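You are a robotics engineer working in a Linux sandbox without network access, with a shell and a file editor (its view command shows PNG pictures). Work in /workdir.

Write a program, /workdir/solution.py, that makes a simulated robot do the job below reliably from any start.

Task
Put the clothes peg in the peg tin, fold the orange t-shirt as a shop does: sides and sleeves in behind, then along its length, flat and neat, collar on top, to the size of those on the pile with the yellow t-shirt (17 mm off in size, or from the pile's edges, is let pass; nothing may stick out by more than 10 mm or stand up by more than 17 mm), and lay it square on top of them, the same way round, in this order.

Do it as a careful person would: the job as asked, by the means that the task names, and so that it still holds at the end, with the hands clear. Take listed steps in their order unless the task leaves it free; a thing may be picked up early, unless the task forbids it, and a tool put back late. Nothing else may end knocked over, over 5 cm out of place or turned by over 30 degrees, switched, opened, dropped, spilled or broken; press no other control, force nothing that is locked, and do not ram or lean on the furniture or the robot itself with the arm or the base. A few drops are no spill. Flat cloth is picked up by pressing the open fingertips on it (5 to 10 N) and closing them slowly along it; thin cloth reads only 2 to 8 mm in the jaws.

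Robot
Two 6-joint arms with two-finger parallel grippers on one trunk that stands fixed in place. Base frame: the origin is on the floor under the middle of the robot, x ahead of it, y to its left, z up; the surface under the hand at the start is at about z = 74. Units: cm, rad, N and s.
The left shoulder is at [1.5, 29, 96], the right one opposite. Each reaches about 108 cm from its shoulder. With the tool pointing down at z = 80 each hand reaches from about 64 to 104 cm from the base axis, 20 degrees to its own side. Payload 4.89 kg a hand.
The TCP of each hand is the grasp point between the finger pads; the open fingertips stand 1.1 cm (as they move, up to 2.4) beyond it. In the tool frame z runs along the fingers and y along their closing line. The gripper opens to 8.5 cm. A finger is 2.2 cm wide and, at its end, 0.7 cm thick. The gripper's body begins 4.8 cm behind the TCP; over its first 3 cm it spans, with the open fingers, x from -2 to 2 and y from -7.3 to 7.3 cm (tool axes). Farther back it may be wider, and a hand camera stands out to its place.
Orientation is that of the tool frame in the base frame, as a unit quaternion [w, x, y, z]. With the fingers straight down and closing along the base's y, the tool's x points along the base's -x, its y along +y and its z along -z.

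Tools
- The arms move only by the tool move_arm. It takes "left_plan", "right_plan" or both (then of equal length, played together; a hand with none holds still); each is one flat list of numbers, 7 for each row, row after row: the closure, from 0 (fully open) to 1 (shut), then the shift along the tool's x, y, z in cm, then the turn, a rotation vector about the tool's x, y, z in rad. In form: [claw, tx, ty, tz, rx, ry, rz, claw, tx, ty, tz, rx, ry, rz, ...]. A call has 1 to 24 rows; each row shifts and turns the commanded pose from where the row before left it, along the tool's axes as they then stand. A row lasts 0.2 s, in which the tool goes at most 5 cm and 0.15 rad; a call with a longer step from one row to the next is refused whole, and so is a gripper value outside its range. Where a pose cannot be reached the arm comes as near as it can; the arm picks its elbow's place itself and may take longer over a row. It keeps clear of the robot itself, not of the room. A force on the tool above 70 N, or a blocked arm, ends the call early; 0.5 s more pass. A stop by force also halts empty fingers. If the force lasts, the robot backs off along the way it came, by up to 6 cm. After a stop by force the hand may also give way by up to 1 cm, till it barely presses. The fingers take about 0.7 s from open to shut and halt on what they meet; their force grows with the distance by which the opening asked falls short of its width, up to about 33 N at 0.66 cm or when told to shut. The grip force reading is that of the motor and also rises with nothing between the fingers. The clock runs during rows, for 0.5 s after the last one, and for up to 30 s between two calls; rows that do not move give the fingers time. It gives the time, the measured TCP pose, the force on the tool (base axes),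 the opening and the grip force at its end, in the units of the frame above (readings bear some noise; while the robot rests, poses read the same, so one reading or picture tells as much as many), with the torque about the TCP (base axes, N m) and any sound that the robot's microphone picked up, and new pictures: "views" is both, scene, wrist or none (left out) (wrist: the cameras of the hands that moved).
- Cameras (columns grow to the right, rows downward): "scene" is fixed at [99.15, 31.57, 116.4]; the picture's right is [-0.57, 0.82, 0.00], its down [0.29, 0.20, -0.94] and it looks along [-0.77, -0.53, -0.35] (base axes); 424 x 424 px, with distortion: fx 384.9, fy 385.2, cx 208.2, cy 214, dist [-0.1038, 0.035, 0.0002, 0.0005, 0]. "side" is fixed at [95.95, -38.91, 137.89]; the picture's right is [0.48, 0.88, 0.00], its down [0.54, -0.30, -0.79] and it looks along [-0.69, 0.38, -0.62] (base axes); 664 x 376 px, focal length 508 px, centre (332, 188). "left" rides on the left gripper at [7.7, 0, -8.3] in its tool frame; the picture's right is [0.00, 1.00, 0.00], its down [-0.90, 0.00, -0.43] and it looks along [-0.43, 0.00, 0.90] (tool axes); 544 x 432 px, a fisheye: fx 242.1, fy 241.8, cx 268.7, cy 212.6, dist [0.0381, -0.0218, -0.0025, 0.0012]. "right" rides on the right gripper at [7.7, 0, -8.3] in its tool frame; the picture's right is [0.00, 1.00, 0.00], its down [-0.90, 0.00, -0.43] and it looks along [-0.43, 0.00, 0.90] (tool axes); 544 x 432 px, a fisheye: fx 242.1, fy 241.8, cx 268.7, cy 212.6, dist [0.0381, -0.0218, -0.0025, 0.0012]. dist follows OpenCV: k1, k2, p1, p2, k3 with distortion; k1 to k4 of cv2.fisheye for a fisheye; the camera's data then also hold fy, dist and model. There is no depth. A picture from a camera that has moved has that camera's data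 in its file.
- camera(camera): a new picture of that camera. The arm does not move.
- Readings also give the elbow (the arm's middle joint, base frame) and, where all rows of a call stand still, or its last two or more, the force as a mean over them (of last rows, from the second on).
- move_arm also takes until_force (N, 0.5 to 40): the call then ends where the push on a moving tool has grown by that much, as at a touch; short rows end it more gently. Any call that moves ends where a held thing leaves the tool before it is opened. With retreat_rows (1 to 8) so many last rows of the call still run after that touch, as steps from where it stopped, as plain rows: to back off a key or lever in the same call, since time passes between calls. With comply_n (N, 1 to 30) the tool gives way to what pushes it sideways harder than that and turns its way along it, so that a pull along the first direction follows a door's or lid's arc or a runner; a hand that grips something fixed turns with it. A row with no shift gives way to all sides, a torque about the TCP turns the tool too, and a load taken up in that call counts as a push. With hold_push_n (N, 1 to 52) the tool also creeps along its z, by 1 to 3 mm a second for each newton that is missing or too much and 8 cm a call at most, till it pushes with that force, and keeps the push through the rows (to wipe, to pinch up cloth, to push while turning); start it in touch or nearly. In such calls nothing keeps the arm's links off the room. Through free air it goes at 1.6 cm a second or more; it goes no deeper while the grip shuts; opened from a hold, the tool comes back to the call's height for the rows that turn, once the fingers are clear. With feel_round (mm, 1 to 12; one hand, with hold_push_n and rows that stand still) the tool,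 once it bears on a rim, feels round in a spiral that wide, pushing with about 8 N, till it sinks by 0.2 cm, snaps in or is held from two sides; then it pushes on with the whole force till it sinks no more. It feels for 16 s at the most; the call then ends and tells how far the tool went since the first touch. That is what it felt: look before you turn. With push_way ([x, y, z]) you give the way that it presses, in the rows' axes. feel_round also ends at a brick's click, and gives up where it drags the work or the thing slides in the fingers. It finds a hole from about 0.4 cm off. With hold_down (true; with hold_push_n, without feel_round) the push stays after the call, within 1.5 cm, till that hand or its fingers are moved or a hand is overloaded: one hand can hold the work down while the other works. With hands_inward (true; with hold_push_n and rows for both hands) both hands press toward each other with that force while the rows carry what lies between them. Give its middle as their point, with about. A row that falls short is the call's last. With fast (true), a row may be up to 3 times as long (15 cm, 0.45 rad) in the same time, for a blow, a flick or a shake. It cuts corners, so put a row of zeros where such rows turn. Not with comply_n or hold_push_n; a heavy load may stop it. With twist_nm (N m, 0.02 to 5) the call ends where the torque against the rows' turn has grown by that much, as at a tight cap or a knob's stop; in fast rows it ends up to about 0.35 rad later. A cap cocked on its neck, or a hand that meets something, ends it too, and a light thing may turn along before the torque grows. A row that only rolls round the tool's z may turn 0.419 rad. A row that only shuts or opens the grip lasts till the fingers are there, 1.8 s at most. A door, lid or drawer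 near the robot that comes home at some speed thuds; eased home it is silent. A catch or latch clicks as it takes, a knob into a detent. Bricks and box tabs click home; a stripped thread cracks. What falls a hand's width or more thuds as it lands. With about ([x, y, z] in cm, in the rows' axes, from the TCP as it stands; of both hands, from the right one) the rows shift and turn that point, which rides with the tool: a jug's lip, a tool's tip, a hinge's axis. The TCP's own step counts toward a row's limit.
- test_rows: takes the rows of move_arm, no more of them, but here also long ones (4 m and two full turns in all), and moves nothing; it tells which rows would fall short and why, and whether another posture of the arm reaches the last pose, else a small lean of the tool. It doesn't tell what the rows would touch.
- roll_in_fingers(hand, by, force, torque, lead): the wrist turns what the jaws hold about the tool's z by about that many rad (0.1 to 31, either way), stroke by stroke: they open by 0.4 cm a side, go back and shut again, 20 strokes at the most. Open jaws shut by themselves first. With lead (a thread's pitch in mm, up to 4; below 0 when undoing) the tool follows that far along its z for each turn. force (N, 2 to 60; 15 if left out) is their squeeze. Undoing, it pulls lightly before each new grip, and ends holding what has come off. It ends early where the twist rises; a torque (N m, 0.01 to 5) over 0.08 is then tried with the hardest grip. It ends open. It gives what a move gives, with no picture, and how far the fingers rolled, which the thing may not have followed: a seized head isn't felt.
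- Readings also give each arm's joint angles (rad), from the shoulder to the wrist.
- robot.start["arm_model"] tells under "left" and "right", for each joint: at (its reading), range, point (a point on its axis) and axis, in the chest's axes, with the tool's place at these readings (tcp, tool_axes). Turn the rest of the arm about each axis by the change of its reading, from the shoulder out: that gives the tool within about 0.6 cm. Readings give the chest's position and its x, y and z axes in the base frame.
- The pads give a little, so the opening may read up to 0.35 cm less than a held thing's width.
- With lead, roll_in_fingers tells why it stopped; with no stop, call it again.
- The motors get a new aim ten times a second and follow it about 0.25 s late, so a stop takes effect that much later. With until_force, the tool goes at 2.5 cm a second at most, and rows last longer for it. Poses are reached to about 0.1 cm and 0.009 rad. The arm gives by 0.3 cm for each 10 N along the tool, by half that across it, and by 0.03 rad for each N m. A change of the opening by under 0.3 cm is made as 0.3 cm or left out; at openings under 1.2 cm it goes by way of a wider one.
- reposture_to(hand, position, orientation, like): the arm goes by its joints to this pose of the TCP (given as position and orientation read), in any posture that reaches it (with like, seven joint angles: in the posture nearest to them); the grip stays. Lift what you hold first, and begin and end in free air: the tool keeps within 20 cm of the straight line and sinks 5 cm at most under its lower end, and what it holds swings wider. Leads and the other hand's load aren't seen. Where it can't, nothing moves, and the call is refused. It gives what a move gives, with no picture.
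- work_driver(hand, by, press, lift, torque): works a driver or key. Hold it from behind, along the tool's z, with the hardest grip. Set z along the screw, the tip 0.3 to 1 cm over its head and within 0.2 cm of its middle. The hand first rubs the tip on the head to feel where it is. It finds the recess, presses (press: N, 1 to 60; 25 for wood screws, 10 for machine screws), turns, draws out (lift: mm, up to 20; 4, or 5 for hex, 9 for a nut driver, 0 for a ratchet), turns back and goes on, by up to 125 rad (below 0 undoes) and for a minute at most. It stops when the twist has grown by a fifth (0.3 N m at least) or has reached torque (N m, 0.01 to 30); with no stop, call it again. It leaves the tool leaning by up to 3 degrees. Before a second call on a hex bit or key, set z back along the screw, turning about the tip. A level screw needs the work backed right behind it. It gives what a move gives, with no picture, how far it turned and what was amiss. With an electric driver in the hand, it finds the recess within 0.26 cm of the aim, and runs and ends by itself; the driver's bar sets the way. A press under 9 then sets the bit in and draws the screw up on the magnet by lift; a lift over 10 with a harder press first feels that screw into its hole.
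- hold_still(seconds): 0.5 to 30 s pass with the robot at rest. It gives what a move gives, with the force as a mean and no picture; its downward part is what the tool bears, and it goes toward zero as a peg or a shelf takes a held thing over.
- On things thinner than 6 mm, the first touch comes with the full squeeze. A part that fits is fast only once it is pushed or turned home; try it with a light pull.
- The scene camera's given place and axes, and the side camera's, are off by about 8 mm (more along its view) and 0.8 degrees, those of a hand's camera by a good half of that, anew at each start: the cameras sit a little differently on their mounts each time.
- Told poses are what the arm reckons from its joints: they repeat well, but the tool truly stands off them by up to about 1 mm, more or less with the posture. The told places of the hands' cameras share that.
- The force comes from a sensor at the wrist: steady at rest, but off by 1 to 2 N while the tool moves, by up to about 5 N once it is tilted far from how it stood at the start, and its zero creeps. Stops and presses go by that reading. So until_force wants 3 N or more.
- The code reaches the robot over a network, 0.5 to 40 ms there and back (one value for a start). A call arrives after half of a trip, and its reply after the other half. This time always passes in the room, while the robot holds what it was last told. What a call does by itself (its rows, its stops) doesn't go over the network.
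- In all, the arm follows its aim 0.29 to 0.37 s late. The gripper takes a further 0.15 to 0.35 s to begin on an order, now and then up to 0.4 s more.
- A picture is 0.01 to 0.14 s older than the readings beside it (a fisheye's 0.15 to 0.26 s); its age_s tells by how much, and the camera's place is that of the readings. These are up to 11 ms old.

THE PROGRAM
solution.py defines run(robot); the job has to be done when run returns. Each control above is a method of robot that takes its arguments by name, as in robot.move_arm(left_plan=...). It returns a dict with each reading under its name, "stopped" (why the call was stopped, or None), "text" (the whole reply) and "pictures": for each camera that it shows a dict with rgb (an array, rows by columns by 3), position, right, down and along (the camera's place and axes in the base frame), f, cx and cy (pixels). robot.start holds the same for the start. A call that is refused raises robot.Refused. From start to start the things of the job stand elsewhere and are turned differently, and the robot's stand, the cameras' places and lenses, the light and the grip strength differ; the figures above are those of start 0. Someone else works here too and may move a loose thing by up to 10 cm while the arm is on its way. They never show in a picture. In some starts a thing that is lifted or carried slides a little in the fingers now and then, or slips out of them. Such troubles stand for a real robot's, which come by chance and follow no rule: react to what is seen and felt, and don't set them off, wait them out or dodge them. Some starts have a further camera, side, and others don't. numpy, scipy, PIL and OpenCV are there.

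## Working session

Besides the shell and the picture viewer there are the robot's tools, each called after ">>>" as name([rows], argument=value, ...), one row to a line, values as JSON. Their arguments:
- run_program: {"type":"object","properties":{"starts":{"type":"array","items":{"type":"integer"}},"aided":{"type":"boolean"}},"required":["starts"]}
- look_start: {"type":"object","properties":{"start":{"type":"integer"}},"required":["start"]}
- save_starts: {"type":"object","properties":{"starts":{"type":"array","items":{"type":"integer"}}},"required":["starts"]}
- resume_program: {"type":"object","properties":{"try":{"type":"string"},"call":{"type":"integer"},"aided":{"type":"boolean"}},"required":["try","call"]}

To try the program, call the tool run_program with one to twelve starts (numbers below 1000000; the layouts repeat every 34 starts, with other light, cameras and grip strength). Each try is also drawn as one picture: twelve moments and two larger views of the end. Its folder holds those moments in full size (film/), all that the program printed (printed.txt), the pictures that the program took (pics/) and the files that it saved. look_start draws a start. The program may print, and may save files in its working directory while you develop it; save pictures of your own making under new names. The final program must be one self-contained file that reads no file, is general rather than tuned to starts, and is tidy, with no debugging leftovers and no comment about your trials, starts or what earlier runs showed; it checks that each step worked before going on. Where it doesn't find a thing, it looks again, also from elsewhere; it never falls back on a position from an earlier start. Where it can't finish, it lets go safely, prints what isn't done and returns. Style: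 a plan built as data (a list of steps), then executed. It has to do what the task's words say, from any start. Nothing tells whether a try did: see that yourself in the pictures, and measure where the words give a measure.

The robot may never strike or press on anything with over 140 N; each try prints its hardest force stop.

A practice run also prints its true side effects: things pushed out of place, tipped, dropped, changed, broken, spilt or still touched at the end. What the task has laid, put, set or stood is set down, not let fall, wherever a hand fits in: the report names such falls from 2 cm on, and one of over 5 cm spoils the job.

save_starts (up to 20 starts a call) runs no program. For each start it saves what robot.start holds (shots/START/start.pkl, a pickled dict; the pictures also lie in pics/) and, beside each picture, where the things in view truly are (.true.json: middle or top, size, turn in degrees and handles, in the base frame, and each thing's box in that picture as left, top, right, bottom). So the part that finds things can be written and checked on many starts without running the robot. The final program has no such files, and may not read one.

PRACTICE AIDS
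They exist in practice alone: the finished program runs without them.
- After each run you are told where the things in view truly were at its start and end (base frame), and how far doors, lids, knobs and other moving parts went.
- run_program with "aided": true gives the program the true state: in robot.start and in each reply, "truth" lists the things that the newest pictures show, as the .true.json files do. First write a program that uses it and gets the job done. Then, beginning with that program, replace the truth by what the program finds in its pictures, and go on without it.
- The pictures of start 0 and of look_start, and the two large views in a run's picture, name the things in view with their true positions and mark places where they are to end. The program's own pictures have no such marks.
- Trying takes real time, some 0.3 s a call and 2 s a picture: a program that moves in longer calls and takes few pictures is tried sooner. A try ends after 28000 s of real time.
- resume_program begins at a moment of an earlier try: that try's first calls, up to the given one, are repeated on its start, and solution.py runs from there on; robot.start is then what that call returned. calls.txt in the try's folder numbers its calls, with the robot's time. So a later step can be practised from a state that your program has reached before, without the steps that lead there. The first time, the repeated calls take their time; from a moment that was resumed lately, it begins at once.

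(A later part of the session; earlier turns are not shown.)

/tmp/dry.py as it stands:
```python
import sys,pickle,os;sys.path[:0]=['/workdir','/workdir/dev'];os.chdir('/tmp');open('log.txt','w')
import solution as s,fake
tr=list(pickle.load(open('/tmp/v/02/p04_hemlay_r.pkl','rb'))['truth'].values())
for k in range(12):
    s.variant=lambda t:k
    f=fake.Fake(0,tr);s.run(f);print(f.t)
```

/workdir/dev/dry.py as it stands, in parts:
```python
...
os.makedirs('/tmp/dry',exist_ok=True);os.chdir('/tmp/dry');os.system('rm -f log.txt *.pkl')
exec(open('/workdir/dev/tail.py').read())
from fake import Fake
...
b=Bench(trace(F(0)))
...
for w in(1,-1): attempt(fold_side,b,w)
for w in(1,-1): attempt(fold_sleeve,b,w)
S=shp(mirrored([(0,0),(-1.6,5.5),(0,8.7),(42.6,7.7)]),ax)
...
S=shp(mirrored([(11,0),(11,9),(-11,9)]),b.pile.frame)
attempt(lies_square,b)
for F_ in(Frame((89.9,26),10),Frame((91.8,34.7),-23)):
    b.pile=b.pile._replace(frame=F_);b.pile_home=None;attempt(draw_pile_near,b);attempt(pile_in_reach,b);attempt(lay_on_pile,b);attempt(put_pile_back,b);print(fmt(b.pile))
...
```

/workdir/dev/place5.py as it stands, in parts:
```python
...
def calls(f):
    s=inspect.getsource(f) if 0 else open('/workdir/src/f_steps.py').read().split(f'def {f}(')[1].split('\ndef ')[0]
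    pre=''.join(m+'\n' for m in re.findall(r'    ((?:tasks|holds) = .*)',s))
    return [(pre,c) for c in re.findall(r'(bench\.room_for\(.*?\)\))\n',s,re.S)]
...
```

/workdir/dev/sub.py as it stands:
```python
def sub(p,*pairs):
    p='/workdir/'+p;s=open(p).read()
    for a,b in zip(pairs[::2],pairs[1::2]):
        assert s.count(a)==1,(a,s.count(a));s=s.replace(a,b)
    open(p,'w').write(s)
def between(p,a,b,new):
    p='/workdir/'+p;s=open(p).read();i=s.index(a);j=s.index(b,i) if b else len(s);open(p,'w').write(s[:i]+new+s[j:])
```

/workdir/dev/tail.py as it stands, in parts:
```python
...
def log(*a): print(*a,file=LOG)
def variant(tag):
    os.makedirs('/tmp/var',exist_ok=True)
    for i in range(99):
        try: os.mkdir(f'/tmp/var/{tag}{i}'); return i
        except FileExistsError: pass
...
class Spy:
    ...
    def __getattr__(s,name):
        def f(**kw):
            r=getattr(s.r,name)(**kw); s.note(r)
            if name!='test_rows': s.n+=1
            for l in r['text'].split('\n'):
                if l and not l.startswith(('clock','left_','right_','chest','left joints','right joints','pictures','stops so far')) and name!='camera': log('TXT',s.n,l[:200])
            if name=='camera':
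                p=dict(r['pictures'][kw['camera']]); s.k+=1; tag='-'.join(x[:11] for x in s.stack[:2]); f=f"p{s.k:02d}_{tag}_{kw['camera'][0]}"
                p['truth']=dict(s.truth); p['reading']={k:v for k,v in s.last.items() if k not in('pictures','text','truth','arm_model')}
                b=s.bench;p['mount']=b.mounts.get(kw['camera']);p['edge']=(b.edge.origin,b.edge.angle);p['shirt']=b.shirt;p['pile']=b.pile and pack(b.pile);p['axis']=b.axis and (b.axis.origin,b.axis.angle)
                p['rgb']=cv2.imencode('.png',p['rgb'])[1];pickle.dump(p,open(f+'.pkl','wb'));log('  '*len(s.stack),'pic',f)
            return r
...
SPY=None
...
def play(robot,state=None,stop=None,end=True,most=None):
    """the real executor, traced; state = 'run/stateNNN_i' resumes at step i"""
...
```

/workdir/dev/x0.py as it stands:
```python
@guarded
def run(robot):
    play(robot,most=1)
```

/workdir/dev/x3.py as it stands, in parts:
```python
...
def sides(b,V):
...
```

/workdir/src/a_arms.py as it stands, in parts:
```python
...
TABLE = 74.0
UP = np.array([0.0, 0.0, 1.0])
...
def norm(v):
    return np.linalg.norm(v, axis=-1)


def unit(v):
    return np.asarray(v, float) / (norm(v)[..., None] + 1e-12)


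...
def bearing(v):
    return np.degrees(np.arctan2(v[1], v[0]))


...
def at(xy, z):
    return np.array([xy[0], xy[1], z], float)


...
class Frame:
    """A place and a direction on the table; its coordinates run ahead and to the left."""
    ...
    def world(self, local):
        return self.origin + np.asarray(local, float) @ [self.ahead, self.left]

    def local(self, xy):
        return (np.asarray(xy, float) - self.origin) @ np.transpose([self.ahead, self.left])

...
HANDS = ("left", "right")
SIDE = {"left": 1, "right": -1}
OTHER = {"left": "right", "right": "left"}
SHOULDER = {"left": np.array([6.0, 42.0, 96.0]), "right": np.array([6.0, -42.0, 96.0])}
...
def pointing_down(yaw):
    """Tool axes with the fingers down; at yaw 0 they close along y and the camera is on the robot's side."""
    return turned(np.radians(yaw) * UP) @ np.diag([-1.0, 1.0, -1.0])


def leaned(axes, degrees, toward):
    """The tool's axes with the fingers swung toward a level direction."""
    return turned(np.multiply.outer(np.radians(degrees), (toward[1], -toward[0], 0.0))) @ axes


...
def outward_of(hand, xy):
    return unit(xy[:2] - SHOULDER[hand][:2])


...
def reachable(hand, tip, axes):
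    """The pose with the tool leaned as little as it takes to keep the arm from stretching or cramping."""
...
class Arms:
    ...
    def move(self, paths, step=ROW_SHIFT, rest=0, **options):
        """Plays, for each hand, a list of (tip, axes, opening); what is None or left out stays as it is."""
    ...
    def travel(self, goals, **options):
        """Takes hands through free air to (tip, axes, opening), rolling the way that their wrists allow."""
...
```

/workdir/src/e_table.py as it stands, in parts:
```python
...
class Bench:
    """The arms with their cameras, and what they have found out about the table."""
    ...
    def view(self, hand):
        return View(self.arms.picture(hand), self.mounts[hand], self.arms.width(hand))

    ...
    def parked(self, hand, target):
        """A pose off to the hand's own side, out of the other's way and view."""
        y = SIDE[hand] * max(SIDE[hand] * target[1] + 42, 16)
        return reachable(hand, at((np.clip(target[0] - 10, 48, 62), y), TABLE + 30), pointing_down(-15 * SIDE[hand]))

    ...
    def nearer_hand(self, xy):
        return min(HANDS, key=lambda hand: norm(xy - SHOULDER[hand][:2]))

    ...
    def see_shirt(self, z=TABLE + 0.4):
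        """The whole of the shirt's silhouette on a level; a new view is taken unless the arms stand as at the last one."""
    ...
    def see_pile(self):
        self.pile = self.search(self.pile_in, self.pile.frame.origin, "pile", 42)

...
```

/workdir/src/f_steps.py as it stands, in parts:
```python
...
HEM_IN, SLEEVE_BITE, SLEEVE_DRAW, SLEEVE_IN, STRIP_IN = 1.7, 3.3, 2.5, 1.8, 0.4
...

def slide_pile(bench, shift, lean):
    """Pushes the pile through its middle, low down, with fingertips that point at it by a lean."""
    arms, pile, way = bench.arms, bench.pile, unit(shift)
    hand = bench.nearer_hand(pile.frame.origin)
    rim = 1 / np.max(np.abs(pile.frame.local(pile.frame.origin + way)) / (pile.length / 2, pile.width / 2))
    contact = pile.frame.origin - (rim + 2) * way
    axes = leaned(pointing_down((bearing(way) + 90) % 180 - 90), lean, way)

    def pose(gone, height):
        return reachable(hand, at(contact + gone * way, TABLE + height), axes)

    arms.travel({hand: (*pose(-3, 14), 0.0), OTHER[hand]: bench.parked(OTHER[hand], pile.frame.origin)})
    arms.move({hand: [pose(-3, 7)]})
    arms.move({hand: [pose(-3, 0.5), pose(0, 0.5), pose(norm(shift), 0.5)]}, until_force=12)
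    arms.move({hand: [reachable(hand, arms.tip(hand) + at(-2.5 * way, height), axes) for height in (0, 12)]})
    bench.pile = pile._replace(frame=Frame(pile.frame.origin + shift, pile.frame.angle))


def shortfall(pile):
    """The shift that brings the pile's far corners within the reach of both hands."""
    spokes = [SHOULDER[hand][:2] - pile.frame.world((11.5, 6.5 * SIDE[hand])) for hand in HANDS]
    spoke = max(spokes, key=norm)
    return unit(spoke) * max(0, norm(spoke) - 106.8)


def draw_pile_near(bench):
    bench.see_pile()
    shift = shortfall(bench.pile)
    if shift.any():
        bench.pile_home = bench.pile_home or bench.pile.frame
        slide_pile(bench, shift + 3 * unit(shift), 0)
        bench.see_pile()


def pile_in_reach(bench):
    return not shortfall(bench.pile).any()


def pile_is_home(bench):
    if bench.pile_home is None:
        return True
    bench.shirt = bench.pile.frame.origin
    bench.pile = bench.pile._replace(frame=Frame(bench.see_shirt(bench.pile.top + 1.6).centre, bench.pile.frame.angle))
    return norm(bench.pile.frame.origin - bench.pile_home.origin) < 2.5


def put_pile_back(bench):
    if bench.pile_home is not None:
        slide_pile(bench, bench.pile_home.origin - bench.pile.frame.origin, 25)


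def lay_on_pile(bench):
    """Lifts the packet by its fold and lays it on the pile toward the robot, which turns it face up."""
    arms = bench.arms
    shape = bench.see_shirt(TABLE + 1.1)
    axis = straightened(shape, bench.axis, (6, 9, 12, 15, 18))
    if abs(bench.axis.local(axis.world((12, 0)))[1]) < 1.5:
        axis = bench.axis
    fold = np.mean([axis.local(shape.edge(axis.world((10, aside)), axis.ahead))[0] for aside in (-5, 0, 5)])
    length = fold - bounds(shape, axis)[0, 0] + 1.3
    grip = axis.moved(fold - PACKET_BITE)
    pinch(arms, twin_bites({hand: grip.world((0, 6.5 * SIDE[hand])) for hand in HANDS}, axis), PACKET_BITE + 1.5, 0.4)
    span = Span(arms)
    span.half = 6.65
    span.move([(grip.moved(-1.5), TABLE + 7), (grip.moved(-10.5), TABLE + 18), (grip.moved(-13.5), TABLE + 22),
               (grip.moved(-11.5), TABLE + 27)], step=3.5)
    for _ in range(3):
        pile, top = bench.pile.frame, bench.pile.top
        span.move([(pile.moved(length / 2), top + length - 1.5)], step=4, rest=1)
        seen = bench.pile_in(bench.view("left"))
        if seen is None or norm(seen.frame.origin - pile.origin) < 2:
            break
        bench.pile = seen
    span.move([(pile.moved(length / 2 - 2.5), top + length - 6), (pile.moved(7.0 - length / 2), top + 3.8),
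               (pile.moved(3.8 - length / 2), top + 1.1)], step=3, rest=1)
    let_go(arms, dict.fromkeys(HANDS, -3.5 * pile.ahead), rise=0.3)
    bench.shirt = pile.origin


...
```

View /workdir/dev/m.jpg

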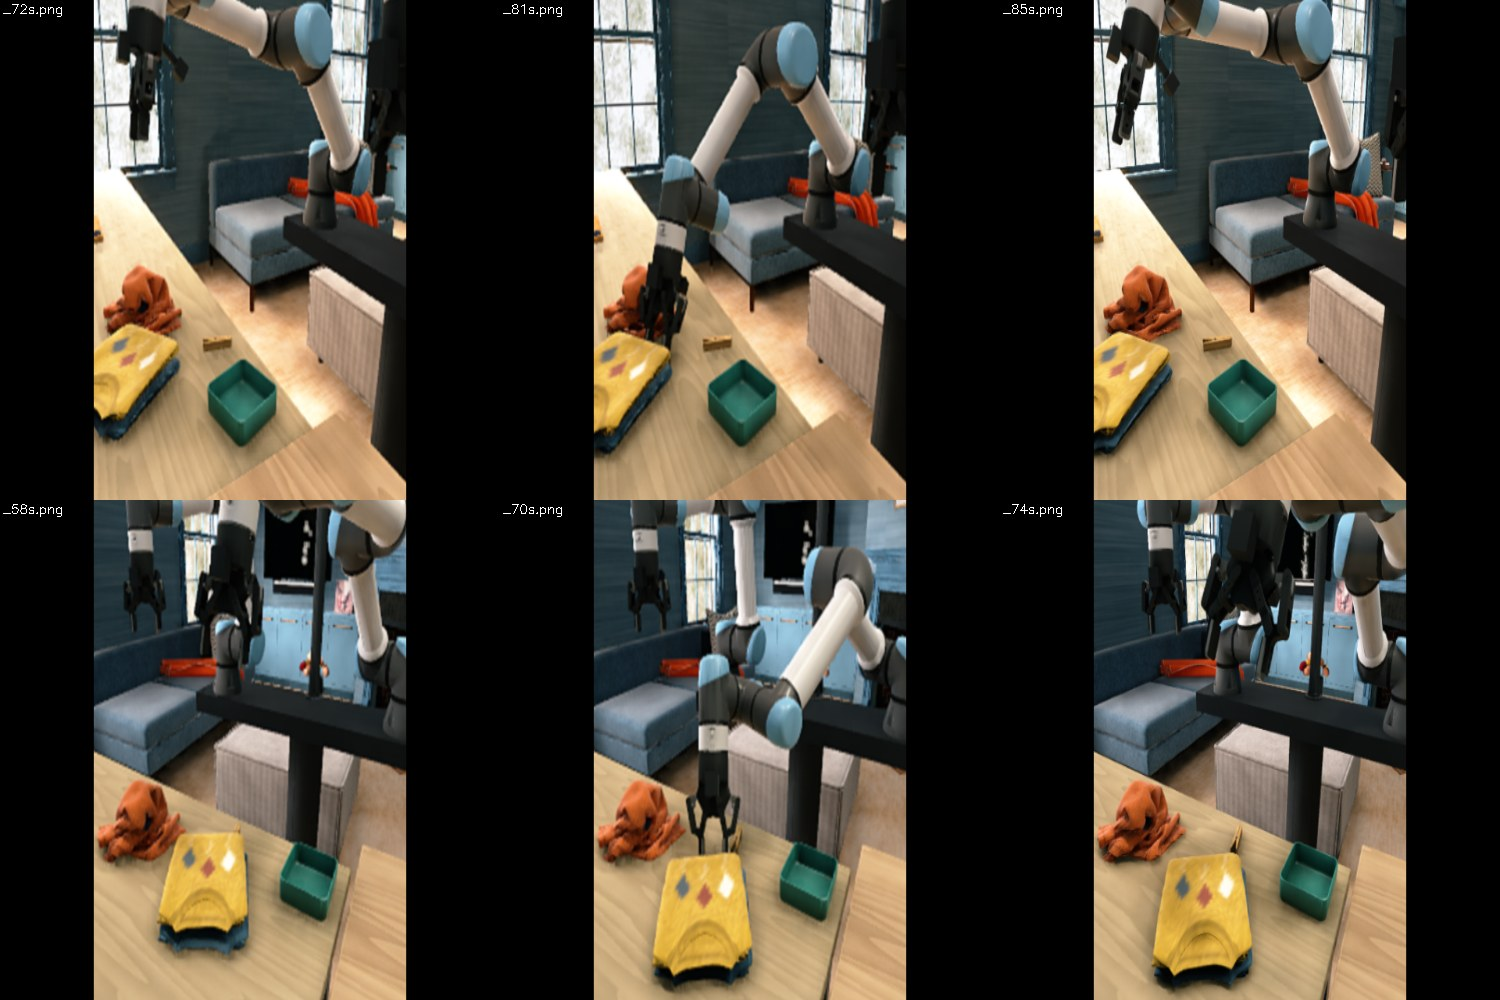

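```bash
cd /workdir; python3 - <<'E'
import sys;sys.path.insert(0,'dev')
from sub import *
between('src/f_steps.py','def slide_pile','def lay_on_pile','''def shortfall(pile):
    """The shift that brings the pile's far corners within the reach of both hands."""
    spokes = [SHOULDER[hand][:2] - pile.frame.world((11.5, 6.5 * SIDE[hand])) for hand in HANDS]
    spoke = max(spokes, key=norm)
    return unit(spoke) * max(0, norm(spoke) - 106.8)


def pile_in_reach(bench):
    return not shortfall(bench.pile).any()


def draw_pile_near(bench):
    """Where the pile stands too far off, slides it nearer under the fingertips."""
    bench.see_pile()
    if pile_in_reach(bench):
        return
    arms, pile, shift = bench.arms, bench.pile, shortfall(bench.pile)
    bench.pile_home = bench.pile_home or pile.frame
    hand = bench.nearer_hand(pile.frame.origin)
    spot = pile.frame.origin + unit(shift) * np.clip(norm(pile.frame.origin - SHOULDER[hand][:2]) - 96, 1, 8)
    tip, axes = reachable(hand, at(spot, pile.top + 3), pointing_down(bearing(outward_of(hand, spot))))
    arms.travel({hand: (*reachable(hand, tip + 4 * UP, axes), 7.0), OTHER[hand]: bench.parked(OTHER[hand], spot)})
    arms.move({hand: [(tip, axes)]})
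    arms.move({hand: [(at(spot, pile.top - 2.5),)]}, step=0.5, until_force=10)
    arms.move({hand: [(arms.tip(hand) - 0.15 * UP,), (arms.tip(hand) + at(shift + 2 * unit(shift), -0.15),)]}, step=0.8)
    arms.move({hand: [(arms.tip(hand) + 8 * UP,)]})
    bench.pile = pile._replace(frame=Frame(pile.frame.origin + shift, pile.frame.angle))
    bench.see_pile()


def pile_is_home(bench):
    return bench.pile_home is None or norm(bench.pile.frame.origin - bench.pile_home.origin) < 2.5


def put_pile_back(bench):
    """Pushes the pile to where it stood, with both fingertips low down on one of its sides."""
    if pile_is_home(bench):
        return
    arms, pile = bench.arms, bench.pile
    shift, covered = bench.pile_home.origin - pile.frame.origin, norm(bench.shirt - pile.frame.origin) < 8
    half = np.array([pile.length, pile.width]) / 2
    ray = pile.frame.local(pile.frame.origin - shift) / half
    face = np.abs(ray) == np.abs(ray).max()
    inward = unit(pile.frame.origin - pile.frame.world(ray * face))
    contact = pile.frame.world(np.where(face, np.sign(ray), np.clip(ray / np.abs(ray).max(), -0.55, 0.55)) * half) - 1.2 * inward
    hand = bench.nearer_hand(contact)
    axes = leaned(pointing_down(bearing(inward)), 22, inward)

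    def pose(offset, height):
        return reachable(hand, at(contact + offset, TABLE + height), axes)

    arms.travel({hand: (*pose(-3 * inward, 14), 4.5), OTHER[hand]: bench.parked(OTHER[hand], pile.frame.origin)})
    arms.move({hand: [pose(-3 * inward, 7)]})
    arms.move({hand: [pose(-3 * inward, 0.7), pose(0, 0.7), pose(shift / 2, 0.7), pose(shift, 0.7)]}, until_force=20)
    arms.move({hand: [reachable(hand, arms.tip(hand) + at(-2.5 * inward, height), axes) for height in (0, 12)]})
    bench.pile = pile._replace(frame=Frame(pile.frame.origin + shift, pile.frame.angle))
    if covered:
        bench.shirt = bench.pile.frame.origin
        bench.pile = pile._replace(frame=Frame(bench.see_shirt(pile.top + 1.6).centre, pile.frame.angle))
    else:
        bench.see_pile()


''')
sub('dev/tail.py',"if l and not l.startswith","if l.startswith('stopped'): l=l[:60]+str(r['left_force'])+str(r['right_force'])+str(r['left_position'])+str(r['right_position'])\n                if l and not l.startswith")
open('dev/x0.py','w').write('''@guarded
def run(robot):
    global SLEEVE_IN,SLEEVE_DRAW
    k=variant('b49_')%2;print('variant',k);log('variant',k)
    if k: SLEEVE_IN,SLEEVE_DRAW=1.3,3.8
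    pin=Bench.pile_in
    def both(b,v):
        if 'lay_on_pile' in SPY.stack: b.view('right')
        return pin(b,v)
    Bench.pile_in=both
    play(robot,most=1)
''')
E
python3 dev/dry.py 2>&1 | grep -v "^  \|^$" | cut -c1-150 | tail -32; sh dev/mk.sh dev/x0.py
```

```text
survey ok None 18.2 11.1
put_peg_in_tin Traceback (most recent call last):
Trouble: the peg is not in the jaws
stretch_out ok None 70.5 0.4
lay_by_hem ok None 99.1 1.0
spread_shirt ok None 132.0 2.4
fold_side ok None 147.1 0.0
fold_side ok None 163.0 0.0
fold_sleeve Traceback (most recent call last):
TypeError: fold_sleeve() missing 1 required positional argument: 'height'
fold_sleeve Traceback (most recent call last):
TypeError: fold_sleeve() missing 1 required positional argument: 'height'
folded_in ok True 165.7 0.0
fold_length ok None 181.6 0.7
has_pile_size ok True 186.4 0.0
lay_on_pile ok None 208.8 1.0
Traceback (most recent call last):
AttributeError: 'functools.partial' object has no attribute '__name__'. Did you mean: '__ne__'?
During handling of the above exception, another exception occurred:
Traceback (most recent call last):
AttributeError: 'functools.partial' object has no attribute '__name__'. Did you mean: '__ne__'?
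```

```bash
cd /workdir; sed -i 's/attempt(fold_sleeve,b,w)/attempt(fold_sleeve,b,w,1.2)/;s/attempt(lies_square,b)/attempt(on_pile_within,b,2)/;s/(Frame((89.9,26),10),Frame((91.8,34.7),-23))/(Frame((89.9,26),10),Frame((91.8,34.7),-23),Frame((103.5,-7.5),34),Frame((108,11.8),21))/' dev/dry.py; python3 dev/dry.py 2>&1 | grep -v "^  \|^$" | cut -c1-150 | tail -26
```

```text
draw_pile_near ok None 260.9 0.0
pile_in_reach ok False 260.9 0.0
lay_on_pile  r=f(*a);print(f.__name__,'ok',r,SPY.last['clock'],round(time.time()-t,1))
Trouble: the shirt does not lie where it should
put_pile_back ok None 269.0 0.0
P(F([89.9, 26.0],10.0),[21.7, 17.5, 77.6])
draw_pile_near ok None 278.3 0.0
pile_in_reach ok False 278.3 0.0
lay_on_pile  r=f(*a);print(f.__name__,'ok',r,SPY.last['clock'],round(time.time()-t,1))
Trouble: the shirt does not lie where it should
put_pile_back ok None 287.2 0.0
P(F([91.8, 34.7],-23.0),[21.7, 17.5, 77.6])
draw_pile_near ok None 298.3 0.0
pile_in_reach ok False 298.3 0.0
lay_on_pile  r=f(*a);print(f.__name__,'ok',r,SPY.last['clock'],round(time.time()-t,1))
Trouble: the shirt does not lie where it should
put_pile_back ok None 306.4 0.0
P(F([103.5, -7.5],34.0),[21.7, 17.5, 77.6])
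draw_pile_near ok None 320.4 0.0
pile_in_reach ok False 320.4 0.0
lay_on_pile  r=f(*a);print(f.__name__,'ok',r,SPY.last['clock'],round(time.time()-t,1))
Trouble: the shirt does not lie where it should
put_pile_back ok None 329.7 0.0
P(F([108.0, 11.8],21.0),[21.7, 17.5, 77.6])
set_down ok None 340.3 0.0
set_down ok None 351.7 0.0
```

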